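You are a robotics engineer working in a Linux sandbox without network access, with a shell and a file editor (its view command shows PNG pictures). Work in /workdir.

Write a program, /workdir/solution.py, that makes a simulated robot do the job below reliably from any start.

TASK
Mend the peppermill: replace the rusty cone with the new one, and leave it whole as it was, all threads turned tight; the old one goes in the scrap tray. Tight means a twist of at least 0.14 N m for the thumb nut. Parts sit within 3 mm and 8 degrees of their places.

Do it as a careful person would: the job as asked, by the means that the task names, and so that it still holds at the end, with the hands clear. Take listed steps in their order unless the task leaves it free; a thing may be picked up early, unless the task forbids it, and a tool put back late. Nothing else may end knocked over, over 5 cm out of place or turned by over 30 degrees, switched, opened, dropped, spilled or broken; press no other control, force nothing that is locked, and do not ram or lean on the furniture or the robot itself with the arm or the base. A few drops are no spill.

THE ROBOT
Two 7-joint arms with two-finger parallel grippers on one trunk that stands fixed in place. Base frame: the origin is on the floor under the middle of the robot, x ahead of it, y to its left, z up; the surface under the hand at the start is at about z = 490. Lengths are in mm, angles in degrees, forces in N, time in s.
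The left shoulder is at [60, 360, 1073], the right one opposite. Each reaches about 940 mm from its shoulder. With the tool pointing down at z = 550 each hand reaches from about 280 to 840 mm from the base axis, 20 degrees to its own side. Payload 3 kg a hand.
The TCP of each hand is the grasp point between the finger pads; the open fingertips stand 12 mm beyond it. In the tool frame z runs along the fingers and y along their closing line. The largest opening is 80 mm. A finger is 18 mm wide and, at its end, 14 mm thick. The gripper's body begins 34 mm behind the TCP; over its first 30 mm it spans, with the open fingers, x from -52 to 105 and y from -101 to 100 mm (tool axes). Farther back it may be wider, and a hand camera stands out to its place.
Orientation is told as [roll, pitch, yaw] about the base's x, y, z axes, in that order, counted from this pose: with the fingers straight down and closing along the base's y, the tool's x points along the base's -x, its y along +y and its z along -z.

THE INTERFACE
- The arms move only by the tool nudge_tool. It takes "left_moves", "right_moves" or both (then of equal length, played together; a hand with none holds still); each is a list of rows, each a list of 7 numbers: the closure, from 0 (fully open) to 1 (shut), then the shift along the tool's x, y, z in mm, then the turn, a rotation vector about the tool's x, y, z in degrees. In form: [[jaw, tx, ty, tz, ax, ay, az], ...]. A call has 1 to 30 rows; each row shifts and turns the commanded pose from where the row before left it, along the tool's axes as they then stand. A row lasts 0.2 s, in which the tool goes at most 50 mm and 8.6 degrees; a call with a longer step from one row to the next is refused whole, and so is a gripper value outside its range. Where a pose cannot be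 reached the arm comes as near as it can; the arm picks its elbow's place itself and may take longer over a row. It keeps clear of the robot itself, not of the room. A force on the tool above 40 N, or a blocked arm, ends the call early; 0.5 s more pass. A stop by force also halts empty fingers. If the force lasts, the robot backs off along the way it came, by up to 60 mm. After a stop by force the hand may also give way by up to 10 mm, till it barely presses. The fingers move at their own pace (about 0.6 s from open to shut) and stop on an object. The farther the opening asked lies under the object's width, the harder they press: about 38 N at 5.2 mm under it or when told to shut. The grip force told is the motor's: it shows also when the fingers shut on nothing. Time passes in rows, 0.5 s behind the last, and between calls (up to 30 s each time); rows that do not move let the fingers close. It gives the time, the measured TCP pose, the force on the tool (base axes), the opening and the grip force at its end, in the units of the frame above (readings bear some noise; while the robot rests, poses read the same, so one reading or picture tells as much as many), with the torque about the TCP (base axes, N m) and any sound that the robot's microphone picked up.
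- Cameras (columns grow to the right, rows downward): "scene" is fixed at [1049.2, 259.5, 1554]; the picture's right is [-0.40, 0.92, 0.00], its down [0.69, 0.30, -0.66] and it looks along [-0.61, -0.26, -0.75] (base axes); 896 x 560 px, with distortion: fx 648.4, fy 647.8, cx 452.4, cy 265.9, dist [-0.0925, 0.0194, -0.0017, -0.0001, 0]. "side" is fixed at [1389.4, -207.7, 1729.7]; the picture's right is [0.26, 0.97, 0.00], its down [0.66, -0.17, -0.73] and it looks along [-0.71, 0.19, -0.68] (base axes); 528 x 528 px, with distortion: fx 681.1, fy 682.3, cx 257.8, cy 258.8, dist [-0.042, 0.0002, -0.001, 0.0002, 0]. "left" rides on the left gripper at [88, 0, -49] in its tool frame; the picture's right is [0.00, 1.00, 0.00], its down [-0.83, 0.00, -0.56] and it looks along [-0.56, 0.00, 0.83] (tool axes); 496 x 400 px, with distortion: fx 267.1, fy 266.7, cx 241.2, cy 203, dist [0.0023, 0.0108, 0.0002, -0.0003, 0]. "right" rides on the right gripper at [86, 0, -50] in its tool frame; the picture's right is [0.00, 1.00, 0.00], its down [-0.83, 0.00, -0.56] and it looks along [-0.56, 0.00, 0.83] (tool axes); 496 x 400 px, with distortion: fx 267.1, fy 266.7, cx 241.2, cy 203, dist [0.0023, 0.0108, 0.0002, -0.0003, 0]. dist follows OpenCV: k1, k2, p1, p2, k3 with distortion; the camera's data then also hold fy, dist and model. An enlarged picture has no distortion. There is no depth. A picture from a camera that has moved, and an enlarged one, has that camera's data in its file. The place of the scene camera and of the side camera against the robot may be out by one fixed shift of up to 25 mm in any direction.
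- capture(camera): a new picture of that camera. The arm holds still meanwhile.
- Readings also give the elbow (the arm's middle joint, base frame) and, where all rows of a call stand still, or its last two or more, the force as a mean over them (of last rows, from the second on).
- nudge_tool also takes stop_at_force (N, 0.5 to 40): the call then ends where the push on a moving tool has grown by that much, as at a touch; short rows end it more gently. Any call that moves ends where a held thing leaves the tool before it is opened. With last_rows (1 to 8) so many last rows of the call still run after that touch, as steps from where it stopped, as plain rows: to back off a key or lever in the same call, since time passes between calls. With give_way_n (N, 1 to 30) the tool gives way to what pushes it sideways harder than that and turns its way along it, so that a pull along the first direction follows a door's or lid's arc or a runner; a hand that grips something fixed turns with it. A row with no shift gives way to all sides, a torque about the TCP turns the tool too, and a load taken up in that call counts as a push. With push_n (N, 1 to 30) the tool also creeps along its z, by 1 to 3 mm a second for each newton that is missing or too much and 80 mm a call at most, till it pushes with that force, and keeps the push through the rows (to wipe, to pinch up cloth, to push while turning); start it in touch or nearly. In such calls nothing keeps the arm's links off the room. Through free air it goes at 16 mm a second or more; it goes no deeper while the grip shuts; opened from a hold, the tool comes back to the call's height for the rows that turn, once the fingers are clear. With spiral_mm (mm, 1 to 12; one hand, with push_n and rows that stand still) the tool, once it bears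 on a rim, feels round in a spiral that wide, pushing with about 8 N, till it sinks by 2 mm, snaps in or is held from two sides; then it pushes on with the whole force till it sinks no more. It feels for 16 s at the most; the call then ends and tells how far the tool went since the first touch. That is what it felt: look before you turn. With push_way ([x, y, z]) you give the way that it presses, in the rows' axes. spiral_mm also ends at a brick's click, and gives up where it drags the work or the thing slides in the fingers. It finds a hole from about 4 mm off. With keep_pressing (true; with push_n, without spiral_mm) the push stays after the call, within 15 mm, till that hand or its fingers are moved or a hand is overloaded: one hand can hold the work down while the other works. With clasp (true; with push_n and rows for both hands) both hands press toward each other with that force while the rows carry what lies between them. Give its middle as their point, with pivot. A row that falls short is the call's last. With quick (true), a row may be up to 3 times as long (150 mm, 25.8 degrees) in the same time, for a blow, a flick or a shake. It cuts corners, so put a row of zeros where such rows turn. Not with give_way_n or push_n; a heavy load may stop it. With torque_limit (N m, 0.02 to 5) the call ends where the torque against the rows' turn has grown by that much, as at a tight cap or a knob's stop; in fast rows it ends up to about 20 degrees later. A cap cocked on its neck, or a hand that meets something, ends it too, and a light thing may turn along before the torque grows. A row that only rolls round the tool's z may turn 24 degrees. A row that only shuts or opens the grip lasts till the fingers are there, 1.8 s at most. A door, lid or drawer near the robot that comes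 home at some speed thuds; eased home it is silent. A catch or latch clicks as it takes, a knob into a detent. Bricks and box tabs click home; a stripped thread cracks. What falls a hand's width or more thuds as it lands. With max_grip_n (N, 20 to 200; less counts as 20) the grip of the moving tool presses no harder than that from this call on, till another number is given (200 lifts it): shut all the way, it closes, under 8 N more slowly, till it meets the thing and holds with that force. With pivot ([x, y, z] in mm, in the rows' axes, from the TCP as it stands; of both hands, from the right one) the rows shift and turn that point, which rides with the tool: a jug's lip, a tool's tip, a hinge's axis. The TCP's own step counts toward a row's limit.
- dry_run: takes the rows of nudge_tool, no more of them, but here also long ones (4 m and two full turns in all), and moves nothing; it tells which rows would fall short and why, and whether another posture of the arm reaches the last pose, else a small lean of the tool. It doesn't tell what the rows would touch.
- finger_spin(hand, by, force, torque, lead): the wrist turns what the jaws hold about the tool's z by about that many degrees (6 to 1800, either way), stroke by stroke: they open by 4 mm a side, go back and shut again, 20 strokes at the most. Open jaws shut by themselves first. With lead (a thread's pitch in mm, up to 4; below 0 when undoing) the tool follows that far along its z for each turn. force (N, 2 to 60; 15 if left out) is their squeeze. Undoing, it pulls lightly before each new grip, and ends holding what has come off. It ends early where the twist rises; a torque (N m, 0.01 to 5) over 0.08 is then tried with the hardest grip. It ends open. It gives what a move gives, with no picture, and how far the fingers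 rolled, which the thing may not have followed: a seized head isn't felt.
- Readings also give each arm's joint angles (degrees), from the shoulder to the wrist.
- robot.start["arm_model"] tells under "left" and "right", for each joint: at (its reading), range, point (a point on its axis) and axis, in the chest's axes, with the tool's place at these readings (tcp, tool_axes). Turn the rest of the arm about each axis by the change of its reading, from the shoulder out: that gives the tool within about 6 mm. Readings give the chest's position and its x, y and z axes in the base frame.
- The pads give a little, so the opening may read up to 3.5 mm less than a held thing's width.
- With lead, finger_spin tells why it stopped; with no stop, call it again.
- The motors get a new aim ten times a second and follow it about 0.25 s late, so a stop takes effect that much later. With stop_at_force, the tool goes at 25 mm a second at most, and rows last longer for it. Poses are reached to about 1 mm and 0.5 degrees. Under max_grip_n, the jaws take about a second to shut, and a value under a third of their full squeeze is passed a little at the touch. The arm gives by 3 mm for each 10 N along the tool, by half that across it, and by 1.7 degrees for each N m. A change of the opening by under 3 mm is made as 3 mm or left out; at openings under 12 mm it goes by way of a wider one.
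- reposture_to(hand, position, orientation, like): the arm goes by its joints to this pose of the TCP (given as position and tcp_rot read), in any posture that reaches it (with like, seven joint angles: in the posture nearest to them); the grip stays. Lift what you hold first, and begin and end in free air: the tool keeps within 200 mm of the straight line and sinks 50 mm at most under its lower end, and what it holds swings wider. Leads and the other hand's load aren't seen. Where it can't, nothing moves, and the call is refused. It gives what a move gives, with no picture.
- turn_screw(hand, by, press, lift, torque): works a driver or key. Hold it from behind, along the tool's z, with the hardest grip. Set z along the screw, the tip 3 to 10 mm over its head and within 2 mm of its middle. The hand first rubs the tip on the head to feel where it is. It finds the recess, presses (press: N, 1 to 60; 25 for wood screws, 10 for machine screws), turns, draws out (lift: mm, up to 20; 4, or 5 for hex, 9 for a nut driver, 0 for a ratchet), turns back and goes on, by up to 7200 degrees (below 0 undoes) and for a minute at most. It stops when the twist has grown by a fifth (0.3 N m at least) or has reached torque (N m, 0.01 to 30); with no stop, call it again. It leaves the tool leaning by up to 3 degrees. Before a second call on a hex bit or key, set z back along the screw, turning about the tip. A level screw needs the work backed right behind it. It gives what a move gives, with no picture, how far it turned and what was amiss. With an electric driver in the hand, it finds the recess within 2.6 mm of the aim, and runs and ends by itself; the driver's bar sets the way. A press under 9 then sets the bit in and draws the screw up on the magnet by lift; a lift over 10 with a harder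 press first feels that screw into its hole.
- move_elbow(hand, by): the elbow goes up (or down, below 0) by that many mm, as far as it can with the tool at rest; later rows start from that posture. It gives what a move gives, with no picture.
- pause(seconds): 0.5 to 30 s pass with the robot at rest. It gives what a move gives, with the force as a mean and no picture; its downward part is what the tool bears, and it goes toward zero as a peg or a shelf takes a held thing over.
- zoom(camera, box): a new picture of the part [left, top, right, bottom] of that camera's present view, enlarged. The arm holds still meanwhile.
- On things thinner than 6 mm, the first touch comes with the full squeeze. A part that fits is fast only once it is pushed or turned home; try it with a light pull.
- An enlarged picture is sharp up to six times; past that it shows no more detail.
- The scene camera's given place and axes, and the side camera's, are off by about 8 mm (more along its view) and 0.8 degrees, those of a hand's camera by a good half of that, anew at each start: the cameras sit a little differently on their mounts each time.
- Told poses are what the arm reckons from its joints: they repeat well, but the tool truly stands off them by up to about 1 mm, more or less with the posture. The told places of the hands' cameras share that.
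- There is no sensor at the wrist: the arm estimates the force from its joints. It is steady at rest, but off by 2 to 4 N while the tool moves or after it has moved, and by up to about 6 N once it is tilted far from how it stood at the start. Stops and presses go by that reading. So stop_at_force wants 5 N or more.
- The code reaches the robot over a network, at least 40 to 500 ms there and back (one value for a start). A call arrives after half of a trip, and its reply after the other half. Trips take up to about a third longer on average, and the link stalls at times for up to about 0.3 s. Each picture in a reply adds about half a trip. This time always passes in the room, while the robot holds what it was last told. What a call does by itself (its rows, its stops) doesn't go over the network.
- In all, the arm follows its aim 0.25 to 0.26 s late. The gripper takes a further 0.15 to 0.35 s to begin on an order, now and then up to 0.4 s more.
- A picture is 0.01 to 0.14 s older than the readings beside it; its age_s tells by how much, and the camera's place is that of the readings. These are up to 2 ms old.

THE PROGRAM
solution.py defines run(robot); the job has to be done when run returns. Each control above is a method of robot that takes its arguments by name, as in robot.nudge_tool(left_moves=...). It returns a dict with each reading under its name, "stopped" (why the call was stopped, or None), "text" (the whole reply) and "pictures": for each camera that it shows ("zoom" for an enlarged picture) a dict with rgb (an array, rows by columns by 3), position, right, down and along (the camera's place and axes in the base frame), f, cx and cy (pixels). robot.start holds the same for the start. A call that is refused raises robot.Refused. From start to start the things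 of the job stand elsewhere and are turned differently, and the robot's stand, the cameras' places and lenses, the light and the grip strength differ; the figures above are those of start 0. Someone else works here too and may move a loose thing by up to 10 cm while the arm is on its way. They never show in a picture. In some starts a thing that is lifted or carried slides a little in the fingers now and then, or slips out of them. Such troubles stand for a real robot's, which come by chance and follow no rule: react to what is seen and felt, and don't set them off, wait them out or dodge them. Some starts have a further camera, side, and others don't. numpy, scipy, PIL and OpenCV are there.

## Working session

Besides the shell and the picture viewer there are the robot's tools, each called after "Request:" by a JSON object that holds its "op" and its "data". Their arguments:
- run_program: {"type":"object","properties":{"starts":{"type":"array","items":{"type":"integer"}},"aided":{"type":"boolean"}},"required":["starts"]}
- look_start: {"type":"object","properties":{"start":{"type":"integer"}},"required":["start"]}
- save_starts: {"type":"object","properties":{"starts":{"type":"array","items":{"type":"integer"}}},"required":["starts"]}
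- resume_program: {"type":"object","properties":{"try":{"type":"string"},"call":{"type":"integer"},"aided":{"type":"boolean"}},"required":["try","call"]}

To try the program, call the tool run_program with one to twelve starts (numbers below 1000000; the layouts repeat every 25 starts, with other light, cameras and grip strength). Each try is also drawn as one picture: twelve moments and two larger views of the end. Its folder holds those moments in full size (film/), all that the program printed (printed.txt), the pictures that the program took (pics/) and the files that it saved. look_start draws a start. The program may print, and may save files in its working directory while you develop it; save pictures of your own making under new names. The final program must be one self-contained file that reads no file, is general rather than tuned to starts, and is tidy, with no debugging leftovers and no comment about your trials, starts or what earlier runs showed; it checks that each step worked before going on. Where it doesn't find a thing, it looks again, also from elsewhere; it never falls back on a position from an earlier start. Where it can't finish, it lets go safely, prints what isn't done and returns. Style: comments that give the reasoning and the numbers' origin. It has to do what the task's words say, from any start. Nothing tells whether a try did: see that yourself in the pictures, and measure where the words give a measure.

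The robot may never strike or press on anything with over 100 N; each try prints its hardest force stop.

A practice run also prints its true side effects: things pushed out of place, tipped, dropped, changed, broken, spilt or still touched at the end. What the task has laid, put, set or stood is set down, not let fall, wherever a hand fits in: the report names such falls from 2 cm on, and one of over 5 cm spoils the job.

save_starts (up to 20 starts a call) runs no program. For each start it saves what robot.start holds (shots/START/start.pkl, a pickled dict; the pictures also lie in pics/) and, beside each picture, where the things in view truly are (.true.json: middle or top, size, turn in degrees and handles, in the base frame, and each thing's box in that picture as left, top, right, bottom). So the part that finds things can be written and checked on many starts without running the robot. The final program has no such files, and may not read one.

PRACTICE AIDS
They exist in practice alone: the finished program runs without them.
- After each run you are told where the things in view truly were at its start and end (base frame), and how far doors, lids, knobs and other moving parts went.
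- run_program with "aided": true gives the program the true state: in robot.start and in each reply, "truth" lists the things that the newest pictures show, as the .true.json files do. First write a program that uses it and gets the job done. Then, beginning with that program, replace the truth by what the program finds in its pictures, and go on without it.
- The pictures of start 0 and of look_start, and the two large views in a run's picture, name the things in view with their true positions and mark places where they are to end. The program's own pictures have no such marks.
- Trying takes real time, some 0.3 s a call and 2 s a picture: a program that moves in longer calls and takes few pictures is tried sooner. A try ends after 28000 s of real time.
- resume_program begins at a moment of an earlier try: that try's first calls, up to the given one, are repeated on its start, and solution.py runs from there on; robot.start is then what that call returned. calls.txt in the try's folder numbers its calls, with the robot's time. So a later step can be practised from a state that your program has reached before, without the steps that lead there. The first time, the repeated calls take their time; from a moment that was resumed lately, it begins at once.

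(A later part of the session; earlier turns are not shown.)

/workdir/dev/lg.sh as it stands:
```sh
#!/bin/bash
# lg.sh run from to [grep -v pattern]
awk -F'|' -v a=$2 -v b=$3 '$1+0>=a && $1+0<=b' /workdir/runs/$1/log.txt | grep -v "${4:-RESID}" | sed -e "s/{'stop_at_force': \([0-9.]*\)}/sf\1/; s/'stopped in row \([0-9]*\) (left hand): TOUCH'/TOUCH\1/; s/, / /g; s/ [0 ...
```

Request:
{"op": "run_program", "data": {"starts": [5,7,9,11,12,13,14,15,17,18,19,23], "aided": true}}

```text
start 5: the program ran to its end; ended at 626 s after 343 calls; force stops 0; side effects: none; picture: runs/017_start5/film.png
truly, at the start (base frame, mm): peppermill middle [805.0, 150.0, 866.0], turned -110.0 degrees; new cone middle [724.0, 280.0, 806.0], turned -92.0 degrees; mill bridge middle [810.0, 149.0, 908.0], turned -110.0 degrees; setting wheel middle [810.0, 149.0, 921.0], turned -110.0 degrees; mill crank middle [796.0, 111.0, 946.0], turned -110.0 degrees; thumb nut middle [810.0, 149.0, 951.0], turned -110.0 degrees; rusty cone middle [810.0, 149.0, 894.0], turned -110.0 degrees; scrap tray top [677.0, -27.0, 788.0], turned -92.0 degrees; scrap tray middle [677.0, -27.0, 795.0], turned -92.0 degrees
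truly, at the end (base frame, mm): peppermill middle [803.0, 150.0, 866.0], turned -110.0 degrees; new cone middle [807.0, 149.0, 894.0], turned -19.0 degrees; mill bridge middle [807.0, 149.0, 908.0], turned -110.0 degrees; setting wheel middle [807.0, 148.0, 921.0], turned -111.0 degrees; mill crank middle [793.0, 111.0, 945.0], turned -110.0 degrees; thumb nut middle [807.0, 148.0, 951.0], turned 114.0 degrees; rusty cone middle [676.0, -28.0, 810.0], turned -110.0 degrees; scrap tray top [678.0, -27.0, 788.0], turned -92.0 degrees; green work board middle [758.0, 128.0, 777.0], turned -92.0 degrees; scrap tray middle [678.0, -27.0, 795.0], turned -92.0 degrees
DONE

start 7: the program ran to its end; ended at 613 s after 314 calls; force stops 0; side effects: none; picture: runs/017_start7/film.png
truly, at the start (base frame, mm): peppermill middle [725.0, 119.0, 866.0], turned -63.0 degrees; new cone middle [708.0, 250.0, 806.0], turned -168.0 degrees; mill bridge middle [729.0, 121.0, 908.0], turned -63.0 degrees; setting wheel middle [729.0, 121.0, 921.0], turned -63.0 degrees; mill crank middle [747.0, 86.0, 946.0], turned -63.0 degrees; thumb nut middle [729.0, 121.0, 951.0], turned -63.0 degrees; rusty cone middle [729.0, 122.0, 894.0], turned -63.0 degrees; scrap tray top [638.0, -58.0, 788.0], turned -88.0 degrees; scrap tray middle [638.0, -58.0, 795.0], turned -88.0 degrees; green work board middle [707.0, 103.0, 777.0], turned -88.0 degrees
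truly, at the end (base frame, mm): peppermill middle [725.0, 120.0, 866.0], turned -63.0 degrees; new cone middle [729.0, 121.0, 894.0], turned -51.0 degrees; mill bridge middle [729.0, 121.0, 908.0], turned -63.0 degrees; setting wheel middle [729.0, 122.0, 921.0], turned -64.0 degrees; mill crank middle [749.0, 87.0, 945.0], turned -61.0 degrees; thumb nut middle [729.0, 122.0, 951.0], turned 63.0 degrees; rusty cone middle [639.0, -57.0, 810.0], turned -88.0 degrees; scrap tray top [638.0, -58.0, 788.0], turned -88.0 degrees; green work board middle [707.0, 103.0, 777.0], turned -88.0 degrees; scrap tray middle [638.0, -58.0, 795.0], turned -88.0 degrees
DONE

start 9: the program ran to its end; ended at 666 s after 364 calls; force stops 0; side effects: none; picture: runs/017_start9/film.png
truly, at the start (base frame, mm): peppermill middle [781.0, 122.0, 866.0], turned -118.0 degrees; new cone middle [733.0, 256.0, 806.0], turned 140.0 degrees; mill bridge middle [785.0, 120.0, 908.0], turned -118.0 degrees; setting wheel middle [785.0, 120.0, 921.0], turned -118.0 degrees; mill crank middle [767.0, 84.0, 946.0], turned -118.0 degrees; thumb nut middle [785.0, 120.0, 951.0], turned -118.0 degrees; rusty cone middle [785.0, 120.0, 894.0], turned -118.0 degrees; scrap tray top [696.0, -58.0, 788.0], turned -86.0 degrees; scrap tray middle [696.0, -58.0, 795.0], turned -86.0 degrees
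truly, at the end (base frame, mm): peppermill middle [784.0, 120.0, 866.0], turned -118.0 degrees; new cone middle [788.0, 117.0, 894.0], turned -174.0 degrees; mill bridge middle [788.0, 117.0, 908.0], turned -118.0 degrees; setting wheel middle [788.0, 117.0, 921.0], turned -119.0 degrees; mill crank middle [771.0, 82.0, 945.0], turned -116.0 degrees; thumb nut middle [788.0, 118.0, 951.0], turned -158.0 degrees; rusty cone middle [702.0, -58.0, 810.0], turned -126.0 degrees; scrap tray top [696.0, -58.0, 788.0], turned -86.0 degrees; green work board middle [760.0, 105.0, 777.0], turned -86.0 degrees; scrap tray middle [696.0, -58.0, 795.0], turned -86.0 degrees
Trying again: the new cone did not go down to its seat.
Trying again: the setting wheel did not go down to its seat.
DONE

start 11: the program ran to its end; ended at 574 s after 316 calls; force stops 0; side effects: none; picture: runs/017_start11/film.png
truly, at the start (base frame, mm): peppermill middle [750.0, 95.0, 866.0], turned -102.0 degrees; new cone middle [668.0, 279.0, 806.0], turned 152.0 degrees; mill bridge middle [754.0, 94.0, 908.0], turned -102.0 degrees; setting wheel middle [754.0, 94.0, 921.0], turned -102.0 degrees; mill crank middle [746.0, 55.0, 946.0], turned -102.0 degrees; thumb nut middle [754.0, 94.0, 951.0], turned -102.0 degrees; rusty cone middle [754.0, 94.0, 894.0], turned -102.0 degrees; scrap tray top [633.0, -89.0, 788.0], turned -90.0 degrees; scrap tray middle [633.0, -89.0, 795.0], turned -90.0 degrees
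truly, at the end (base frame, mm): peppermill middle [740.0, 97.0, 866.0], turned -101.0 degrees; new cone middle [744.0, 96.0, 894.0], turned -160.0 degrees; mill bridge middle [744.0, 95.0, 908.0], turned -100.0 degrees; setting wheel middle [744.0, 96.0, 921.0], turned -102.0 degrees; mill crank middle [738.0, 57.0, 946.0], turned -100.0 degrees; thumb nut middle [744.0, 96.0, 951.0], turned 110.0 degrees; rusty cone middle [632.0, -90.0, 810.0], turned -100.0 degrees; scrap tray top [633.0, -89.0, 788.0], turned -90.0 degrees; green work board middle [709.0, 69.0, 777.0], turned -90.0 degrees; scrap tray middle [633.0, -89.0, 795.0], turned -90.0 degrees
DONE

start 12: the program ran to its end; ended at 305 s after 111 calls; force stops 0; side effects: none; picture: runs/017_start12/film.png
truly, at the start (base frame, mm): peppermill middle [736.0, 92.0, 866.0], turned -109.0 degrees; new cone middle [708.0, 248.0, 806.0], turned 1.0 degrees; mill bridge middle [741.0, 91.0, 908.0], turned -109.0 degrees; setting wheel middle [741.0, 91.0, 921.0], turned -109.0 degrees; mill crank middle [727.0, 53.0, 946.0], turned -109.0 degrees; thumb nut middle [741.0, 91.0, 951.0], turned -109.0 degrees; rusty cone middle [741.0, 91.0, 894.0], turned -109.0 degrees; scrap tray top [623.0, -66.0, 788.0], turned -93.0 degrees; scrap tray middle [623.0, -66.0, 795.0], turned -93.0 degrees
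truly, at the end (base frame, mm): peppermill middle [733.0, 94.0, 866.0], turned -108.0 degrees; new cone middle [708.0, 248.0, 806.0], turned 1.0 degrees; mill bridge middle [737.0, 91.0, 908.0], turned -108.0 degrees; setting wheel middle [737.0, 93.0, 921.0], turned -107.0 degrees; mill crank middle [922.0, 115.0, 783.0], turned 103.0 degrees; thumb nut middle [501.0, 89.0, 781.0], turned 147.0 degrees; rusty cone middle [737.0, 92.0, 894.0], turned -108.0 degrees; scrap tray top [623.0, -66.0, 788.0], turned -93.0 degrees; green work board middle [705.0, 89.0, 777.0], turned -93.0 degrees; scrap tray middle [623.0, -66.0, 795.0], turned -93.0 degrees
Trying again: the crank slipped out of the fingers.
EXC <run_path>.Failure: the hand cannot get at the crank

start 13: the program ran to its end; ended at 613 s after 331 calls; force stops 0; side effects: mill nut is still touched; picture: runs/017_start13/film.png
truly, at the start (base frame, mm): peppermill middle [700.0, -31.0, 866.0], turned -99.0 degrees; new cone middle [729.0, 149.0, 806.0], turned -131.0 degrees; mill bridge middle [704.0, -32.0, 908.0], turned -99.0 degrees; setting wheel middle [704.0, -32.0, 921.0], turned -99.0 degrees; mill crank middle [698.0, -72.0, 945.0], turned -99.0 degrees; thumb nut middle [704.0, -32.0, 951.0], turned -99.0 degrees; rusty cone middle [704.0, -32.0, 894.0], turned -99.0 degrees; scrap tray top [692.0, -188.0, 788.0], turned -86.0 degrees; scrap tray middle [692.0, -188.0, 795.0], turned -86.0 degrees
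truly, at the end (base frame, mm): peppermill middle [691.0, -30.0, 866.0], turned -107.0 degrees; new cone middle [696.0, -31.0, 894.0], turned -58.0 degrees; mill bridge middle [696.0, -31.0, 908.0], turned -107.0 degrees; setting wheel middle [695.0, -31.0, 921.0], turned -109.0 degrees; mill crank middle [682.0, -69.0, 945.0], turned -110.0 degrees; thumb nut middle [696.0, -32.0, 952.0], turned -52.0 degrees; rusty cone middle [665.0, -191.0, 810.0], turned 101.0 degrees; scrap tray top [692.0, -188.0, 788.0], turned -86.0 degrees; green work board middle [755.0, -25.0, 777.0], turned -86.0 degrees; scrap tray middle [692.0, -188.0, 795.0], turned -86.0 degrees
EXC <run_path>.Failure: the thumb nut does not run down its thread

start 14: the program ran to its end; ended at 565 s after 322 calls; force stops 0; side effects: none; picture: runs/017_start14/film.png
truly, at the start (base frame, mm): peppermill middle [688.0, -26.0, 866.0], turned -76.0 degrees; new cone middle [727.0, 105.0, 806.0], turned -108.0 degrees; mill bridge middle [693.0, -25.0, 908.0], turned -76.0 degrees; setting wheel middle [693.0, -25.0, 921.0], turned -76.0 degrees; mill crank middle [702.0, -64.0, 946.0], turned -76.0 degrees; thumb nut middle [693.0, -25.0, 951.0], turned -76.0 degrees; rusty cone middle [693.0, -25.0, 894.0], turned -76.0 degrees; scrap tray top [676.0, -188.0, 788.0], turned -85.0 degrees; scrap tray middle [676.0, -188.0, 795.0], turned -85.0 degrees
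truly, at the end (base frame, mm): peppermill middle [682.0, -22.0, 866.0], turned -75.0 degrees; new cone middle [687.0, -21.0, 894.0], turned -4.0 degrees; mill bridge middle [686.0, -21.0, 908.0], turned -75.0 degrees; setting wheel middle [686.0, -21.0, 921.0], turned -75.0 degrees; mill crank middle [697.0, -60.0, 945.0], turned -75.0 degrees; thumb nut middle [687.0, -21.0, 951.0], turned -21.0 degrees; rusty cone middle [646.0, -175.0, 810.0], turned -55.0 degrees; scrap tray top [676.0, -188.0, 788.0], turned -85.0 degrees; green work board middle [737.0, -24.0, 777.0], turned -85.0 degrees; scrap tray middle [676.0, -188.0, 795.0], turned -85.0 degrees
DONE

start 15: the program ran to its end; ended at 829 s after 473 calls; force stops 0; side effects: none; picture: runs/017_start15/film.png
truly, at the start (base frame, mm): peppermill middle [763.0, 18.0, 866.0], turned -96.0 degrees; new cone middle [775.0, 235.0, 806.0], turned 145.0 degrees; mill bridge middle [767.0, 18.0, 908.0], turned -96.0 degrees; setting wheel middle [767.0, 18.0, 921.0], turned -96.0 degrees; mill crank middle [763.0, -22.0, 945.0], turned -96.0 degrees; thumb nut middle [767.0, 18.0, 951.0], turned -96.0 degrees; rusty cone middle [767.0, 18.0, 894.0], turned -96.0 degrees; scrap tray top [730.0, -113.0, 788.0], turned -91.0 degrees; scrap tray middle [730.0, -113.0, 795.0], turned -91.0 degrees
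truly, at the end (base frame, mm): peppermill middle [762.0, 21.0, 866.0], turned -98.0 degrees; new cone middle [767.0, 20.0, 894.0], turned -132.0 degrees; mill bridge middle [767.0, 20.0, 908.0], turned -98.0 degrees; setting wheel middle [767.0, 20.0, 921.0], turned -100.0 degrees; mill crank middle [761.0, -20.0, 945.0], turned -97.0 degrees; thumb nut middle [766.0, 20.0, 951.0], turned -84.0 degrees; rusty cone middle [730.0, -114.0, 810.0], turned 64.0 degrees; scrap tray top [730.0, -113.0, 788.0], turned -91.0 degrees; green work board middle [809.0, 43.0, 777.0], turned -91.0 degrees; scrap tray middle [730.0, -113.0, 795.0], turned -91.0 degrees
truly, parts that move: white mailer front wall turns from 90 (shut) to 0 (open) degrees: 0 at the start, 0 to 0 on the way, 0 at the end
Trying again: the thumb nut slipped out of the fingers.
Trying again: the thumb nut is not tight.
DONE

start 17: the program ran to its end; ended at 676 s after 341 calls; force stops 0; side effects: none; picture: runs/017_start17/film.png
truly, at the start (base frame, mm): peppermill middle [678.0, 96.0, 866.0], turned -93.0 degrees; new cone middle [694.0, 280.0, 806.0], turned 80.0 degrees; mill bridge middle [682.0, 96.0, 908.0], turned -93.0 degrees; setting wheel middle [682.0, 96.0, 921.0], turned -93.0 degrees; mill crank middle [680.0, 55.0, 946.0], turned -93.0 degrees; thumb nut middle [682.0, 96.0, 951.0], turned -93.0 degrees; rusty cone middle [682.0, 96.0, 894.0], turned -93.0 degrees; scrap tray top [625.0, -55.0, 788.0], turned -88.0 degrees; scrap tray middle [625.0, -55.0, 795.0], turned -88.0 degrees
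truly, at the end (base frame, mm): peppermill middle [672.0, 96.0, 866.0], turned -94.0 degrees; new cone middle [677.0, 96.0, 894.0], turned 166.0 degrees; mill bridge middle [676.0, 97.0, 908.0], turned -94.0 degrees; setting wheel middle [677.0, 96.0, 921.0], turned -96.0 degrees; mill crank middle [675.0, 56.0, 945.0], turned -93.0 degrees; thumb nut middle [677.0, 96.0, 951.0], turned 50.0 degrees; rusty cone middle [625.0, -57.0, 810.0], turned 147.0 degrees; scrap tray top [625.0, -55.0, 788.0], turned -88.0 degrees; green work board middle [693.0, 106.0, 777.0], turned -88.0 degrees; scrap tray middle [625.0, -55.0, 795.0], turned -88.0 degrees
DONE

start 18: the program ran to its end; ended at 674 s after 350 calls; force stops 0; side effects: none; picture: runs/017_start18/film.png
truly, at the start (base frame, mm): peppermill middle [738.0, 91.0, 866.0], turned -111.0 degrees; new cone middle [723.0, 258.0, 806.0], turned 45.0 degrees; mill bridge middle [743.0, 90.0, 908.0], turned -111.0 degrees; setting wheel middle [743.0, 90.0, 921.0], turned -111.0 degrees; mill crank middle [728.0, 52.0, 946.0], turned -111.0 degrees; thumb nut middle [743.0, 90.0, 951.0], turned -111.0 degrees; rusty cone middle [743.0, 90.0, 894.0], turned -111.0 degrees; scrap tray top [681.0, -86.0, 788.0], turned -91.0 degrees; scrap tray middle [681.0, -86.0, 795.0], turned -91.0 degrees
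truly, at the end (base frame, mm): peppermill middle [732.0, 91.0, 866.0], turned -110.0 degrees; new cone middle [736.0, 89.0, 894.0], turned 115.0 degrees; mill bridge middle [736.0, 88.0, 908.0], turned -110.0 degrees; setting wheel middle [736.0, 89.0, 921.0], turned -111.0 degrees; mill crank middle [724.0, 51.0, 945.0], turned -108.0 degrees; thumb nut middle [736.0, 89.0, 951.0], turned 19.0 degrees; rusty cone middle [686.0, -86.0, 810.0], turned -115.0 degrees; scrap tray top [681.0, -86.0, 788.0], turned -91.0 degrees; green work board middle [759.0, 71.0, 777.0], turned -91.0 degrees; scrap tray middle [681.0, -86.0, 795.0], turned -91.0 degrees
Trying again: the rusty cone did not reach the floor of the tray.
DONE

start 19: the program ran to its end; ended at 695 s after 314 calls; force stops 0; side effects: none; picture: runs/017_start19/film.png
truly, at the start (base frame, mm): peppermill middle [715.0, 42.0, 866.0], turned -79.0 degrees; new cone middle [719.0, 216.0, 806.0], turned -85.0 degrees; mill bridge middle [720.0, 43.0, 908.0], turned -79.0 degrees; setting wheel middle [720.0, 43.0, 921.0], turned -79.0 degrees; mill crank middle [727.0, 4.0, 946.0], turned -79.0 degrees; thumb nut middle [720.0, 43.0, 951.0], turned -79.0 degrees; rusty cone middle [720.0, 43.0, 894.0], turned -79.0 degrees; scrap tray top [700.0, -122.0, 788.0], turned -80.0 degrees; scrap tray middle [700.0, -122.0, 795.0], turned -80.0 degrees; green work board middle [747.0, 47.0, 777.0], turned -80.0 degrees
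truly, at the end (base frame, mm): peppermill middle [718.0, 41.0, 866.0], turned -79.0 degrees; new cone middle [723.0, 42.0, 894.0], turned 16.0 degrees; mill bridge middle [723.0, 42.0, 908.0], turned -79.0 degrees; setting wheel middle [723.0, 42.0, 921.0], turned -79.0 degrees; mill crank middle [732.0, 3.0, 945.0], turned -76.0 degrees; thumb nut middle [722.0, 42.0, 951.0], turned -16.0 degrees; rusty cone middle [676.0, -126.0, 810.0], turned -59.0 degrees; scrap tray top [701.0, -122.0, 788.0], turned -80.0 degrees; green work board middle [747.0, 47.0, 777.0], turned -80.0 degrees; scrap tray middle [701.0, -122.0, 795.0], turned -80.0 degrees
DONE

start 23: the program ran to its end; ended at 884 s after 463 calls; force stops 0; side effects: none; picture: runs/017_start23/film.png
truly, at the start (base frame, mm): peppermill middle [792.0, 77.0, 866.0], turned -132.0 degrees; new cone middle [771.0, 257.0, 806.0], turned 117.0 degrees; mill bridge middle [796.0, 74.0, 908.0], turned -132.0 degrees; setting wheel middle [796.0, 74.0, 921.0], turned -132.0 degrees; mill crank middle [769.0, 44.0, 946.0], turned -132.0 degrees; thumb nut middle [796.0, 74.0, 951.0], turned -132.0 degrees; rusty cone middle [796.0, 74.0, 894.0], turned -132.0 degrees; scrap tray top [728.0, -101.0, 788.0], turned -92.0 degrees; scrap tray middle [728.0, -101.0, 795.0], turned -92.0 degrees
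truly, at the end (base frame, mm): peppermill middle [791.0, 80.0, 866.0], turned -132.0 degrees; new cone middle [794.0, 77.0, 894.0], turned 164.0 degrees; mill bridge middle [794.0, 77.0, 908.0], turned -132.0 degrees; setting wheel middle [794.0, 77.0, 921.0], turned -134.0 degrees; mill crank middle [769.0, 45.0, 945.0], turned -128.0 degrees; thumb nut middle [794.0, 77.0, 951.0], turned 145.0 degrees; rusty cone middle [699.0, -99.0, 810.0], turned -132.0 degrees; scrap tray top [728.0, -101.0, 788.0], turned -92.0 degrees; green work board middle [808.0, 55.0, 777.0], turned -92.0 degrees; scrap tray middle [728.0, -101.0, 795.0], turned -92.0 degrees
Trying again: the setting wheel slipped out of the fingers.
DONE
```

```bash
cd /workdir; grep -n "STEP\|SETBACK" runs/017_start13/log.txt | cut -c1-120 | tail -8; awk '/STEP screw_down/{f=1} f' runs/017_start13/log.txt | grep "NUT\|torque_limit\|HOLD\|CONTACT\|MILL" | sed -e "s/{'torque_limit': \([0-9.]*\)}/tl\1/; s/, / /g; s/ [0-9.]*s$//" | cut -c1-200 | awk '!/MILL/ || NR%3==0' | head -60
```

```text
151:119|243 STEP park bridge
170:132|271 STEP scrap
193:148|304 STEP put_on new cone
219:166|343 STEP put_on bridge
244:183|372 STEP put_on setting wheel
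268:201|405 STEP put_on crank
290:218|436 STEP screw_down
448:    say('STEP', step.__name__, *[getattr(x, 'name', x) for x in a]); return _insist(s, step, *a)
220|440 SEE see_close NUT 0.90 [543.81 15.98 769.78 y-68.8 t0.1]
228|454 SEE tight NUT 0.83 [699.20 -33.38 1009.33 y43.8 t0.3]
228|454 SEE see_hold NUT 0.84 [699.21 -33.36 1009.32 y43.8 t0.3]
228|454 HOLD thumb nut [ 0.41  0.   -0.48 29.93  0.05  0.1 ] -> [ 0.72  0.39 -0.03 29.93 -0.2   0.18]
231|460 CONTACT -0.54
232|466  N30 tl0.3 [699.2 -32.8 960.5] [0.0 0.1 -163.5] F [3.5 -0.2 2.2] Tz 0.09 o 25.9 35.4 
233|469  N8 tl0.3 [699.3 -32.1 960.2] [0.1 0.1 133.3] F [-1.7 -1.1 0.6] Tz 0.02 o 25.9 35.0 
237|475 SEE see_mill MILL 0.70 [699.51 -32.32 783.02 y81.9 t0.0]
237|475 SEE see_on_spindle NUT 0.55 [699.26 -32.67 945.82 y81.9 t0.1]
240|481  N14 tl0.3 [699.7 -32.6 959.9] [0.0 0.2 133.5] F [-0.8 0.7 1.5] Tz 0.14 o 25.9 34.4 
244|487 SEE see_mill MILL 0.72 [699.45 -32.22 782.88 y81.8 t0.0]
244|487 SEE see_on_spindle NUT 0.57 [699.21 -32.59 944.61 y81.8 t0.1]
247|494  N14 tl0.3 [699.5 -32.4 958.9] [-0.1 0.1 133.3] F [3.4 -0.6 1.2] Tz 0.11 o 26.3 34.8 
251|500 SEE see_mill MILL 0.74 [699.29 -31.89 782.70 y81.2 t0.0]
251|500 SEE see_on_spindle NUT 0.61 [699.05 -32.28 943.33 y81.2 t0.1]
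254|507  N14 tl0.3 [699.2 -31.9 956.4] [0.0 0.0 133.5] F [-1.7 -0.3 1.3] Tz 0.02 o 25.9 35.1 
258|513 SEE see_mill MILL 0.75 [699.01 -31.46 782.88 y81.3 t0.0]
258|513 SEE see_on_spindle NUT 0.68 [698.75 -31.88 942.51 y81.3 t0.1]
261|520  N14 tl0.3 [698.5 -31.7 955.5] [0.2 0.0 133.3] F [-3.2 -2.1 0.8] Tz 0.02 o 26.3 35.1 
265|526 SEE see_mill MILL 0.75 [698.61 -31.39 782.74 y81.4 t0.0]
265|526 SEE see_on_spindle NUT 0.68 [698.40 -31.79 941.25 y81.4 t0.1]
268|532  N14 tl0.3 [697.8 -30.7 954.2] [0.1 0.1 133.3] F [-4.4 2.8 2.5] Tz -0.01 o 26.6 34.9 
272|539 SEE see_mill MILL 0.75 [698.35 -30.61 782.89 y81.1 t0.0]
272|539 SEE see_on_spindle NUT 0.70 [698.12 -31.03 940.42 y81.1 t0.1]
275|547  N14 tl0.3 [698.2 -31.2 953.7] [0.0 0.2 178.5] F [-3.0 0.6 1.6] Tz 0.2 o 25.9 35.2 ['stopped in row 13 (left hand): the torque grew by the amount asked; the commanded pose is now the measured 
279|553 SEE see_mill MILL 0.73 [698.04 -30.39 782.69 y81.2 t0.0]
279|553 SEE see_on_spindle NUT 0.73 [697.82 -30.76 939.32 y81.2 t0.1]
282|558  N3 tl0.3 [697.6 -31.1 953.6] [0.1 -0.1 42.5] F [-0.3 1.6 0.6] Tz 0.03 o 26.3 34.7 ['stopped in row 3 (left hand): the torque grew by the amount asked; the commanded pose is now the measured o
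286|561 SEE see_mill MILL 0.71 [697.41 -30.51 782.80 y79.0 t0.0]
286|561 SEE see_on_spindle NUT 0.75 [697.20 -30.85 939.46 y79.0 t0.2]
289|565  N4 tl0.3 [697.8 -31.2 954.3] [0.0 -0.1 56.6] F [0.5 1.1 1.3] Tz 0.13 o 26.3 34.9 ['stopped in row 3 (left hand): the torque grew by the amount asked; the commanded pose is now the measured on
293|569 SEE see_mill MILL 0.72 [697.66 -30.75 782.89 y78.0 t0.0]
293|569 SEE see_on_spindle NUT 0.73 [697.46 -31.06 939.51 y78.0 t0.1]
296|573  N3 tl0.3 [697.9 -30.4 954.5] [0.1 -0.2 61.1] F [-1.0 1.4 1.2] Tz -0.11 o 25.9 34.6 ['stopped in row 2 (left hand): the torque grew by the amount asked; the commanded pose is now the measured 
300|577 SEE see_mill MILL 0.73 [697.20 -30.58 783.05 y78.0 t0.0]
300|577 SEE see_on_spindle NUT 0.75 [697.00 -30.92 939.72 y78.0 t0.2]
303|581  N4 tl0.3 [697.2 -30.9 953.7] [0.1 0.1 56.1] F [-2.3 0.8 1.7] Tz 0.04 o 26.3 35.1 ['stopped in row 3 (left hand): the torque grew by the amount asked; the commanded pose is now the measured on
307|585 SEE see_mill MILL 0.71 [696.28 -30.99 782.93 y77.8 t0.0]
307|585 SEE see_on_spindle NUT 0.78 [696.09 -31.31 939.53 y77.8 t0.1]
310|589  N3 tl0.3 [696.8 -31.4 954.1] [0.0 -0.5 38.2] F [-0.8 0.7 0.3] Tz -0.01 o 26.3 35.0 ['stopped in row 3 (left hand): the torque grew by the amount asked; the commanded pose is now the measured 
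314|593 SEE see_mill MILL 0.71 [696.61 -31.17 782.79 y76.0 t0.0]
314|593 SEE see_on_spindle NUT 0.74 [696.42 -31.50 939.41 y76.0 t0.1]
317|597  N3 tl0.3 [696.8 -31.5 954.2] [0.0 0.1 54.3] F [0.3 -0.1 0.8] Tz 0.07 o 25.9 34.5 ['stopped in row 3 (left hand): the torque grew by the amount asked; the commanded pose is now the measured on
321|601 SEE see_mill MILL 0.72 [696.49 -31.03 782.90 y74.2 t0.0]
321|601 SEE see_on_spindle NUT 0.73 [696.31 -31.39 939.63 y74.2 t0.1]
324|605  N4 tl0.3 [696.5 -30.6 954.0] [0.2 0.3 51.5] F [-4.5 2.1 3.4] Tz 0.11 o 25.9 34.9 ['stopped in row 3 (left hand): the torque grew by the amount asked; the commanded pose is now the measured on
328|609 SEE see_mill MILL 0.70 [695.24 -30.98 783.03 y73.9 t0.0]
328|609 SEE see_on_spindle NUT 0.72 [695.05 -31.35 939.66 y73.9 t0.2]
331|613  N3 tl0.3 [695.2 -31.5 955.2] [-0.2 -0.1 51.2] F [-0.5 0.8 1.0] Tz 0.01 o 25.9 34.9 ['stopped in row 3 (left hand): the torque grew by the amount asked; the commanded pose is now the measured 
```

```bash
cd /workdir && grep -n "STEP\|SETBACK" runs/017_start18/log.txt | cut -c1-120 | sed -n 6,10p; awk '/STEP scrap/{f=1} /STEP put_on/{f=0} f' runs/017_start18/log.txt | grep "SEE\|HOLD\|CONTACT\|stop_at" | sed -e "s/{'stop_at_force': \([0-9.]*\)}/sf\1/; s/, / /g; s/ [0-9.]*s$//" | cut -c1-150 | head -40; grep CAL runs/017_*/log.txt | sed 's/runs.017_//; s/.log.txt//' | cut -c1-120
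```

```text
152:118|250 STEP park bridge
172:131|280 STEP scrap
234:166|338 SETBACK the rusty cone did not reach the floor of the tray
258:181|361 STEP put_on new cone
282:198|394 STEP put_on bridge
133|284 SEE see_mill MILL 0.80 [737.12 88.71 784.12 y71.4 t0.0]
135|288  N7 sf7.0 [738.2 88.1 917.4] [0.0 0.2 -153.8] F [1.2 -0.9 -1.2] Tz 0.13 o 28.2 0.1 
138|295  N18 sf10.0 [737.8 88.9 999.4] [0.0 0.2 -153.8] F [-1.6 1.0 -2.2] Tz 0.0 o 13.8 43.5 
140|298 SEE see_close TRAY 0.52 [683.35 -89.03 770.05 y88.7 t3.0]
141|298 SEE tight CONE 0.75 [681.01 -87.44 879.30 y71.6 t0.4]
141|298 SEE see_hold CONE 0.77 [680.88 -87.49 879.21 y71.6 t0.4]
141|298 HOLD rusty cone [ -0.61  -0.     0.38 134.81  -0.2   -0.  ] -> [ -0.84   0.37   0.2  134.81  -0.52   0.03]
144|305  N12 sf6.0 [685.4 -88.9 833.4] [0.0 0.7 -153.6] F [0.5 -0.4 -0.7] Tz 0.11 o 13.8 44.3 ['stopped in row 4 (left hand): TOUCH']
144|305 CONTACT 14.15
147|309 SEE see_close TRAY 0.57 [683.17 -89.97 770.22 y88.8 t1.6]
148|309 SEE tight CONE 0.82 [683.06 -89.60 864.52 y71.6 t0.5]
148|309 SEE see_hold CONE 0.81 [682.90 -89.68 864.43 y71.6 t0.6]
148|309 HOLD rusty cone [ -0.84   0.37   0.2  134.81  -0.52   0.03] -> [ -0.97   0.23   0.17 134.81  -1.22   0.02]
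151|315  N11 sf6.0 [684.2 -89.3 833.1] [0.1 1.3 -153.4] F [0.8 -0.6 -0.2] Tz 0.0 o 13.8 44.6 ['stopped in row 4 (left hand): TOUCH']
151|315 CONTACT 13.69
154|319 SEE see_close TRAY 0.52 [683.21 -89.65 770.13 y88.8 t1.9]
155|319 SEE tight CONE 0.81 [682.55 -90.47 864.07 y71.8 t0.4]
155|319 SEE see_hold CONE 0.81 [682.53 -90.48 864.16 y71.8 t0.6]
155|319 HOLD rusty cone [ -0.97   0.23   0.17 134.81  -1.22   0.02] -> [ -0.76   0.27   0.11 134.82  -1.74   0.05]
158|326  N11 sf6.0 [684.1 -89.3 833.1] [0.0 1.8 -153.4] F [-0.1 -1.4 -2.4] Tz 0.09 o 13.8 43.7 ['stopped in row 4 (left hand): TOUCH']
158|326 CONTACT 13.84
161|330 SEE see_close TRAY 0.50 [683.53 -89.85 770.10 y88.8 t1.7]
162|330 SEE tight CONE 0.80 [683.05 -89.69 864.29 y71.8 t0.6]
162|330 SEE see_hold CONE 0.81 [683.08 -89.69 864.44 y71.7 t0.8]
162|330 HOLD rusty cone [ -0.76   0.27   0.11 134.82  -1.74   0.05] -> [ -0.45   0.41  -0.1  134.85  -2.35   0.11]
165|336  N11 sf6.0 [684.4 -89.8 832.8] [0.1 2.5 -153.4] F [0.4 0.7 1.0] Tz 0.09 o 13.8 43.4 ['stopped in row 4 (left hand): TOUCH']
165|336 CONTACT 13.78
168|340 SEE see_close TRAY 0.52 [683.39 -89.71 770.18 y88.8 t1.8]
169|340 SEE tight CONE 0.79 [683.04 -89.59 864.14 y71.7 t0.5]
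169|340 SEE see_hold CONE 0.81 [682.98 -89.62 864.23 y71.7 t0.8]
169|340 HOLD rusty cone [ -0.45   0.41  -0.1  134.85  -2.35   0.11] -> [ -0.48   0.36  -0.36 134.88  -3.02   0.15]
172|346  N12 sf6.0 [684.2 -90.0 832.9] [0.2 3.0 -153.4] F [0.7 -0.4 0.6] Tz -0.03 o 13.8 43.9 ['stopped in row 4 (left hand): TOUCH']
172|346 CONTACT 14.06
175|350 SEE see_close TRAY 0.65 [685.99 -86.56 784.02 y88.8 t2.4]
176|350 SEE tight CONE 0.80 [683.25 -90.42 863.74 y71.7 t0.5]
176|350 SEE see_hold CONE 0.80 [683.24 -90.42 863.82 y71.7 t0.7]
176|350 HOLD rusty cone [ -0.48   0.36  -0.36 134.88  -3.02   0.15] -> [ -0.19   0.7   -0.45 134.91  -3.54   0.19]
179|358  N9 sf6.0 [685.5 -86.1 833.0] [0.2 3.6 -153.4] F [0.9 0.2 0.7] Tz 0.0 o 13.8 44.1 ['stopped in row 9 (left hand): TOUCH']
179|358 CONTACT 0.42
start11:16|36 CAL [-0.24  1.29  2.59] [-0.26 -0.07  0.29] [754.12 93.62 784.75 y78.0 t0.0]
start12:16|37 CAL [0.42 5.24 4.94] [-0.21 -0.26  0.21] [740.15 90.81 784.54 y70.6 t0.0]
start13:16|37 CAL [2.52 2.09 5.7 ] [-0.15  0.39 -0.42] [703.73 -32.53 783.38 y81.0 t0.0]
start14:16|36 CAL [-1.5   4.25  9.65] [ 0.07 -0.23 -0.3 ] [691.49 -25.83 784.79 y13.5 t0.0]
start15:16|38 CAL [ 1.05 -3.28 -9.04] [-0.07  0.26 -0.31] [766.69 18.20 784.29 y84.1 t0.0]
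start17:16|38 CAL [ 2.47  1.12 -3.54] [-0.18 -0.27 -0.24] [681.71 95.91 783.85 y86.7 t0.0]
start18:16|38 CAL [ 2.44  2.12 -5.78] [-0.64  0.27 -0.72] [742.04 88.91 784.59 y69.6 t0.0]
start19:16|41 CAL [2.07 2.88 4.61] [-0.58 -0.25 -0.08] [720.30 42.79 784.76 y11.0 t0.0]
start23:16|38 CAL [-2.35  1.93  3.76] [ 0.05 -0.09 -0.51] [795.99 75.06 784.63 y48.2 t0.0]
start5:16|37 CAL [ 1.99 -1.24  1.77] [0.03 0.04 0.12] [809.34 149.01 784.85 y69.7 t0.0]
start7:16|37 CAL [-1.36  1.9   3.81] [-0.05 -0.18 -0.48] [729.30 121.99 784.31 y27.4 t0.0]
start9:16|37 CAL [1.29 2.73 6.46] [-0.41  0.34 -0.27] [785.61 118.47 784.12 y62.5 t0.0]
```

```bash
cd /workdir && for s in 12 15 23; do echo == $s; n=$(grep "SETBACK.*slipped" runs/017_start$s/log.txt | cut -d'|' -f1); dev/lg.sh 017_start$s $((n-3)) $n RESID 150; dev/lg.sh 017_start$s $((n+1)) $((n+45)) " N[0-9]* \|RESID" | head -16; done
```

```text
== 12
98|200  N1  [737.0 91.9 940.2] [-0.1 0.0 -106.8] F [0.5 -1.2 2.6] Tz 0.19 o 22.6 39.2 
99|202  N7 sf10.0 [736.5 91.7 966.6] [-0.1 0.1 -106.8] F [-0.6 -2.9 -2.2] Tz -0.22 o 22.6 39.3 
100|202 SEE tight CRANK 0.58 [736.64 91.55 953.23 y-106.8 t3.8]
100|202 SEE see_hold CRANK 0.59 [736.97 92.46 953.70 y-106.9 t4.8]
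100|202 HOLD crank [ 0.   -0.    0.17  0.2   0.   -0.1 ] -> [-0.99  0.18 -0.1   0.02  3.69 -0.09]
101|205  N30  [752.5 151.6 982.0] [0.5 0.6 -65.0] F [-0.4 -2.6 -0.4] Tz 0.12 o 0.0 30.0 ['stopped in row 9 (left hand): the held thing left the tool; 
101|205 SETBACK the crank slipped out of the fingers
104|210 SEE see_mill MILL 0.69 [736.78 92.52 784.29 y71.9 t0.0]
105|210 SEE see_on_spindle CRANK 0.14 [736.45 92.86 925.44 y-135.0 t0.6]
108|214 SEE see_lying CRANK 0.23 [704.22 165.42 771.06 y-119.6 t3.7]
108|214 SEE see_lying CRANK 0.56 [668.94 94.50 795.98 y62.2 t84.4]
108|214 SEE see_lying CRANK 0.45 [674.01 107.09 796.13 y-109.0 t85.5]
109|214 SEE see_lying CRANK 0.19 [867.98 185.74 771.10 y86.6 t2.2]
109|214 SEE see_lying CRANK 0.18 [745.19 310.96 782.08 y-2.8 t89.3]
109|214 SEE see_lying CRANK 0.23 [836.44 275.51 796.07 y-78.4 t85.4]
110|214 SEE see_lying CRANK 0.27 [902.00 152.29 771.10 y-60.9 t5.0]
110|214 SEE see_lying CRANK 0.24 [905.45 151.33 782.09 y-95.0 t83.3]
110|214 SEE see_lying CRANK 0.59 [950.04 80.55 782.61 y103.8 t81.1]
111|214 SEE see_close CRANK 0.50 [950.19 80.55 782.36 y103.5 t80.0]
111|214 Traceback (most recent call last):
== 15
225|472  N7 sf7.0 [605.9 33.7 784.5] [-0.1 0.0 -20.8] F [-0.1 -0.3 -0.3] Tz 0.1 o 40.5 0.1 
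226|473  N2  [605.9 33.7 784.8] [-0.1 0.0 -20.8] F [0.0 -0.2 -0.4] Tz 0.09 o 40.5 0.1 
227|475  N1  [605.9 33.7 784.6] [-0.1 0.0 -20.8] F [0.1 -0.2 -0.4] Tz 0.04 o 26.4 41.2 
228|476  N4  [605.9 33.7 809.9] [-0.1 0.0 -20.8] F [0.0 0.4 0.6] Tz -0.04 o 0.0 27.6 ['stopped in row 4 (left hand): the held thing left the tool; the
228|476 SETBACK the thumb nut slipped out of the fingers
232|481 SEE see_lying NUT 0.43 [603.16 34.84 770.46 y0.0 t0.1]
232|481 SEE see_lying NUT 0.38 [601.64 36.11 792.12 y0.0 t180.0]
232|481 SEE see_lying NUT 0.33 [611.44 32.14 783.79 y170.5 t88.6]
233|481 SEE see_lying NUT 0.12 [667.06 85.57 784.29 y-0.0 t0.0]
233|481 SEE see_lying NUT 0.09 [664.66 67.30 806.54 y0.0 t180.0]
233|481 SEE see_lying NUT 0.14 [628.12 81.59 783.88 y178.7 t91.5]
234|481 SEE see_lying NUT 0.12 [667.48 111.09 784.31 y-0.0 t0.0]
234|481 SEE see_lying NUT 0.12 [665.53 117.80 806.50 y-0.0 t180.0]
234|481 SEE see_lying NUT 0.20 [672.11 111.93 783.79 y5.5 t91.9]
235|481 SEE see_lying NUT 0.14 [658.34 -135.51 784.14 y0.0 t0.0]
235|481 SEE see_lying NUT 0.16 [654.87 -126.26 806.47 y0.0 t180.0]
235|481 SEE see_lying NUT 0.28 [664.99 -149.97 797.80 y-90.8 t90.2]
236|481 SEE see_lying NUT 0.12 [668.99 197.80 784.21 y0.0 t0.0]
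236|481 SEE see_lying NUT 0.14 [664.07 189.07 792.57 y-0.0 t180.0]
236|481 SEE see_lying NUT 0.16 [672.94 192.43 783.88 y6.2 t91.1]
237|481 SEE see_lying NUT 0.15 [661.02 233.07 784.32 y-0.0 t0.0]
== 23
116|264  N1  [796.1 76.6 929.9] [-0.1 0.2 3.6] F [1.7 0.7 0.6] Tz 0.02 o 34.7 35.8 
117|267  N9 sf10.0 [796.3 76.9 966.3] [-0.1 0.2 3.6] F [0.9 0.9 -1.1] Tz -0.24 o 34.7 35.9 
118|267 SEE tight WHEEL 0.66 [796.62 77.18 953.08 y48.7 t0.1]
118|267 SEE see_hold WHEEL 0.66 [796.63 77.18 953.08 y48.7 t0.1]
118|267 HOLD setting wheel [ -0.01   0.     0.1  -45.12  -0.2   -0.1 ] -> [ -0.33   0.28  -0.28 -45.11  -0.21  -0.02]
119|270  N19  [776.6 88.0 981.8] [-0.1 0.2 3.6] F [0.0 1.0 -3.1] Tz -0.1 o 0.0 27.8 ['stopped in row 5 (left hand): the held thing left the tool; the 
119|270 SETBACK the setting wheel slipped out of the fingers
122|274 SEE see_mill MILL 0.73 [796.25 76.75 784.29 y48.7 t0.0]
123|274 SEE see_on_spindle WHEEL 0.75 [795.91 76.84 917.28 y48.7 t0.2]
125|278 SEE see_mill MILL 0.70 [796.31 76.98 784.45 y48.8 t0.0]
131|288 SEE tight WHEEL 0.75 [796.61 76.43 952.92 y48.8 t0.1]
131|288 SEE see_hold WHEEL 0.76 [797.00 76.24 952.64 y48.9 t0.3]
131|288 HOLD setting wheel [ -0.38  -0.    -0.05 -75.02   0.    -0.1 ] -> [ -0.32   0.06   0.78 -75.02   0.04  -0.16]
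134|298 CONTACT 0.17
136|301 STEP park bridge
138|306 SEE see_mill MILL 0.77 [796.24 77.04 784.48 y48.7 t0.0]
144|317 SEE tight BRIDGE 0.71 [797.35 77.92 952.70 y48.9 t0.3]
144|317 SEE see_hold BRIDGE 0.78 [797.24 77.74 952.72 y49.1 t0.3]
144|317 HOLD bridge [0.12 0.   0.12 0.2  0.   0.1 ] -> [-1.05 -0.28  0.28 -0.32  0.33  0.06]
147|328 CONTACT 3.85
149|331 STEP scrap
151|335 SEE see_mill MILL 0.79 [796.47 77.08 784.30 y48.7 t0.0]
158|350 SEE see_close TRAY 0.53 [724.52 -100.02 783.74 y88.6 t0.5]
```

```bash
cd /workdir && for s in 5 7 9 11 13 14 15 17 18 19 23; do echo -n "$s: "; grep "SEE see_close CONE" runs/017_start$s/log.txt | awk '{printf "%s %s %s %s | ", $1,$5,$6,$7}'; grep "SEE see_close TRAY" runs/017_start$s/log.txt | head -2| awk '{printf "%s %s %s %s | ", $1,$5,$6,$7}'; echo; done; echo; awk '/STEP/{s=$3" "$4" "$5} /SEE see_mill/{if (s!=p) print s, $1, $6,$7,$8,$9; p=s}' runs/017_start11/log.txt
```

```text
5: 30|73 0.60 [723.88 279.72 | 158|322 0.76 [723.60 279.76 | 24|46 0.35 [786.57 -42.08 | 26|46 0.71 [677.55 -26.49 | 
7: 28|63 0.64 [708.90 250.99 | 148|310 0.69 [708.72 250.57 | 24|48 0.55 [641.20 -62.57 | 140|295 0.70 [639.19 -57.12 | 
9: 28|62 0.64 [733.84 254.76 | 156|316 0.09 [745.02 247.86 | 160|321 0.63 [813.47 288.38 | 162|331 0.70 [813.05 289.12 | 24|46 0.67 [696.79 -60.12 | 141|290 0.54 [699.76 -63.91 | 
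11: 28|60 0.47 [668.79 277.77 | 149|295 0.66 [667.69 279.39 | 24|45 0.69 [632.98 -89.69 | 141|280 0.78 [632.30 -89.67 | 
13: 28|61 0.66 [729.14 148.34 | 150|310 0.71 [728.41 148.76 | 24|46 0.60 [691.81 -185.36 | 142|295 0.74 [691.65 -188.69 | 
14: 28|59 0.64 [726.59 104.36 | 148|288 0.69 [727.14 104.65 | 24|45 0.60 [677.82 -188.54 | 140|273 0.71 [671.14 -188.88 | 
15: 28|60 0.65 [774.68 235.29 | 149|322 0.09 [777.69 223.09 | 153|327 0.63 [795.41 183.11 | 155|339 0.75 [795.24 183.24 | 24|48 0.69 [730.77 -112.06 | 141|305 0.62 [730.41 -113.18 | 
17: 28|65 0.64 [693.82 280.27 | 149|331 0.70 [693.05 279.93 | 24|49 0.79 [624.42 -55.05 | 141|314 0.74 [624.45 -55.46 | 
18: 28|64 0.67 [722.80 256.81 | 183|366 0.73 [722.07 256.34 | 24|48 0.76 [680.76 -86.57 | 140|298 0.52 [683.35 -89.03 | 
19: 30|78 0.68 [720.59 215.79 | 150|356 0.73 [720.20 216.17 | 26|61 0.48 [704.30 -125.20 | 142|337 0.69 [700.81 -122.34 | 
23: 32|79 0.66 [771.40 257.78 | 166|367 0.70 [771.45 257.77 | 24|49 0.44 [724.97 -92.49 | 26|49 0.28 [721.83 -91.46 | 

take_stock   17|36 [754.39 93.80 784.45 y78.0
park thumb nut 32|74 [753.69 93.76 784.48 y78.0
park crank  94|187 [750.28 95.12 784.52 y79.6
park setting wheel 108|214 [749.98 95.01 784.48 y79.8
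park bridge  121|240 [749.52 94.82 784.76 y79.6
scrap   134|266 [749.28 95.23 784.77 y79.8
put_on new cone 156|306 [749.52 95.01 784.96 y79.6
put_on bridge  173|335 [749.64 94.68 785.06 y79.7
put_on setting wheel 190|362 [749.64 95.21 784.63 y79.6
put_on crank  207|391 [749.66 94.92 784.71 y79.7
screw_down   225|422 [749.48 95.02 784.77 y79.7
set_crank 183.71003653431882  282|530 [744.99 95.85 784.29 y79.8
tighten   295|554 [744.61 95.96 784.59 y79.7
crank_yaw   315|574 [744.78 95.69 784.40 y79.4
```

```bash
cd /workdir && awk '/STEP park thumb/{f=1} /STEP park crank/{f=0} f' runs/017_start11/log.txt | grep "see_mill\|torque_limit" | sed -e "s/{'torque_limit': \([0-9.]*\)}/tl\1/; s/, / /g; s/ [0-9.]*s$//" | cut -c1-130 | head -12; echo; for s in 9; do for n in $(grep "SETBACK" runs/017_start$s/log.txt | cut -d'|' -f1); do dev/lg.sh 017_start$s $((n-6)) $((n+5)) "RESID\|tight" 140; echo; done; done
```

```text
32|74 SEE see_mill MILL 0.76 [753.69 93.76 784.48 y78.0 t0.0]
36|78 SEE see_mill MILL 0.59 [753.18 93.53 784.36 y79.9 t0.0]
39|85  N14 tl0.45 [754.1 94.3 956.1] [0.0 -0.2 84.1] F [1.3 2.0 0.9] Tz -0.11 o 26.3 34.0 
43|91 SEE see_mill MILL 0.60 [753.00 93.21 784.53 y78.2 t0.0]
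46|98  N14 tl0.45 [753.6 93.6 957.6] [-0.1 0.0 84.4] F [1.4 2.8 1.7] Tz -0.04 o 26.3 34.3 
50|104 SEE see_mill MILL 0.57 [752.71 93.11 784.59 y78.4 t0.0]
53|112  N14 tl0.45 [753.3 93.8 958.7] [-0.1 -0.1 84.2] F [1.4 2.4 3.3] Tz -0.09 o 26.0 34.2 
57|118 SEE see_mill MILL 0.61 [752.60 93.40 784.46 y78.3 t0.0]
60|124  N14 tl0.45 [752.7 93.9 959.5] [-0.2 0.0 84.4] F [1.9 2.8 0.0] Tz 0.01 o 26.3 33.6 
64|130 SEE see_mill MILL 0.61 [751.86 93.66 784.07 y80.2 t0.0]
67|137  N14 tl0.45 [751.9 96.0 960.4] [-0.1 -0.1 84.5] F [-0.7 5.1 -1.3] Tz -0.1 o 26.3 34.0 
71|143 SEE see_mill MILL 0.67 [751.05 94.71 784.29 y79.0 t0.0]

169|343 SEE see_mill MILL 0.80 [786.21 117.77 784.00 y62.7 t0.0]
170|343 SEE see_hold CONE 0.57 [786.14 117.22 976.89 y47.6 t0.6]
170|343 HOLD new cone [ 0.75  0.    0.08 29.84  0.03 -0.18] -> [ 0.51 -0.03 -0.45 29.85  0.15 -0.57]
171|345  N4  [786.7 118.3 998.1] [-0.6 -0.1 77.5] F [-1.3 0.7 -0.8] Tz 0.03 o 13.9 38.0 
172|347  N3  [786.7 118.3 998.1] [-0.6 -0.1 77.5] F [-1.2 0.9 -1.0] Tz 0.05 o 13.9 38.1 
173|349  N8 sf14.0 [786.3 118.2 984.0] [-0.5 -0.1 77.5] F [-0.9 1.6 -1.0] Tz 0.05 o 13.9 38.1 
174|351  N14 sf9.0 [786.8 118.3 956.9] [-0.5 -0.1 77.5] F [-0.4 1.6 -2.1] Tz -0.04 o 13.9 37.7 [TOUCH8]
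175|354  N10 sf10.0 [786.6 118.1 997.9] [-0.6 -0.1 77.5] F [0.8 -0.4 -2.7] Tz -0.07 o 13.9 38.1 
175|354 SETBACK the new cone did not go down to its seat
176|355  N4  [786.5 118.0 1021.4] [-0.5 -0.1 77.5] F [0.1 0.3 -2.4] Tz 0.01 o 13.9 38.3 
177|355 SEE see_mill MILL 0.79 [786.69 117.09 783.85 y62.7 t0.0]
178|355 SEE see_hold CONE 0.59 [786.48 118.52 975.34 y47.7 t1.1]
178|355 HOLD new cone [ 0.51 -0.03 -0.45 29.85  0.15 -0.57] -> [ 0.13 -0.48  1.07 29.79 -0.7  -1.29]
179|358  N4  [786.6 117.2 999.7] [-1.4 0.5 77.5] F [0.3 -0.1 -0.4] Tz -0.19 o 13.9 37.6 
180|359  N3  [786.6 117.2 999.3] [-1.4 0.5 77.5] F [0.4 0.0 -0.5] Tz -0.19 o 13.9 38.1 

211|415 SEE see_mill MILL 0.80 [786.81 117.01 783.85 y62.7 t0.0]
212|415 SEE see_hold WHEEL 0.75 [787.16 116.34 1008.04 y62.8 t0.1]
212|415 HOLD setting wheel [ 0.29  0.   -0.41 15.03  0.21 -0.09] -> [ 0.39 -0.01 -0.35 15.03  0.16 -0.1 ]
213|418  N5  [787.2 116.9 966.0] [-0.2 -0.2 77.8] F [-0.4 -0.9 -0.4] Tz 0.08 o 35.3 37.9 
214|419  N3  [787.2 116.9 966.1] [-0.2 -0.2 77.8] F [-0.4 -0.9 -0.6] Tz 0.09 o 35.3 37.7 
215|422  N8 sf14.0 [786.9 117.8 952.9] [-0.1 -0.3 77.8] F [-1.6 3.0 -0.2] Tz -0.01 o 35.3 37.6 
216|423  N5 sf9.0 [787.4 117.9 948.2] [-0.2 -0.2 77.8] F [-0.1 0.5 -2.4] Tz -0.15 o 35.3 38.0 [TOUCH4]
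217|425  N5 sf10.0 [786.7 117.0 965.5] [-0.2 -0.2 77.8] F [0.1 0.9 -4.0] Tz 0.02 o 35.3 37.8 
217|425 SETBACK the setting wheel did not go down to its seat
218|426  N5  [786.6 117.2 1020.9] [-0.2 -0.2 77.8] F [-1.5 1.2 -2.0] Tz -0.03 o 35.3 37.9 
219|426 SEE see_mill MILL 0.80 [786.82 116.98 783.78 y62.7 t0.0]
220|426 SEE see_hold WHEEL 0.75 [786.60 116.47 1007.69 y62.8 t0.1]
220|426 HOLD setting wheel [ 0.39 -0.01 -0.35 15.03  0.16 -0.1 ] -> [ 0.66 -0.14 -0.24 15.03  0.02 -0.09]
221|429  N5  [786.6 117.2 965.8] [-0.2 -0.2 77.8] F [-0.3 0.6 -0.4] Tz 0.03 o 35.3 38.2 
222|430  N3  [786.6 117.2 965.5] [-0.2 -0.2 77.8] F [-0.4 0.6 -0.5] Tz 0.03 o 35.3 38.3 
```

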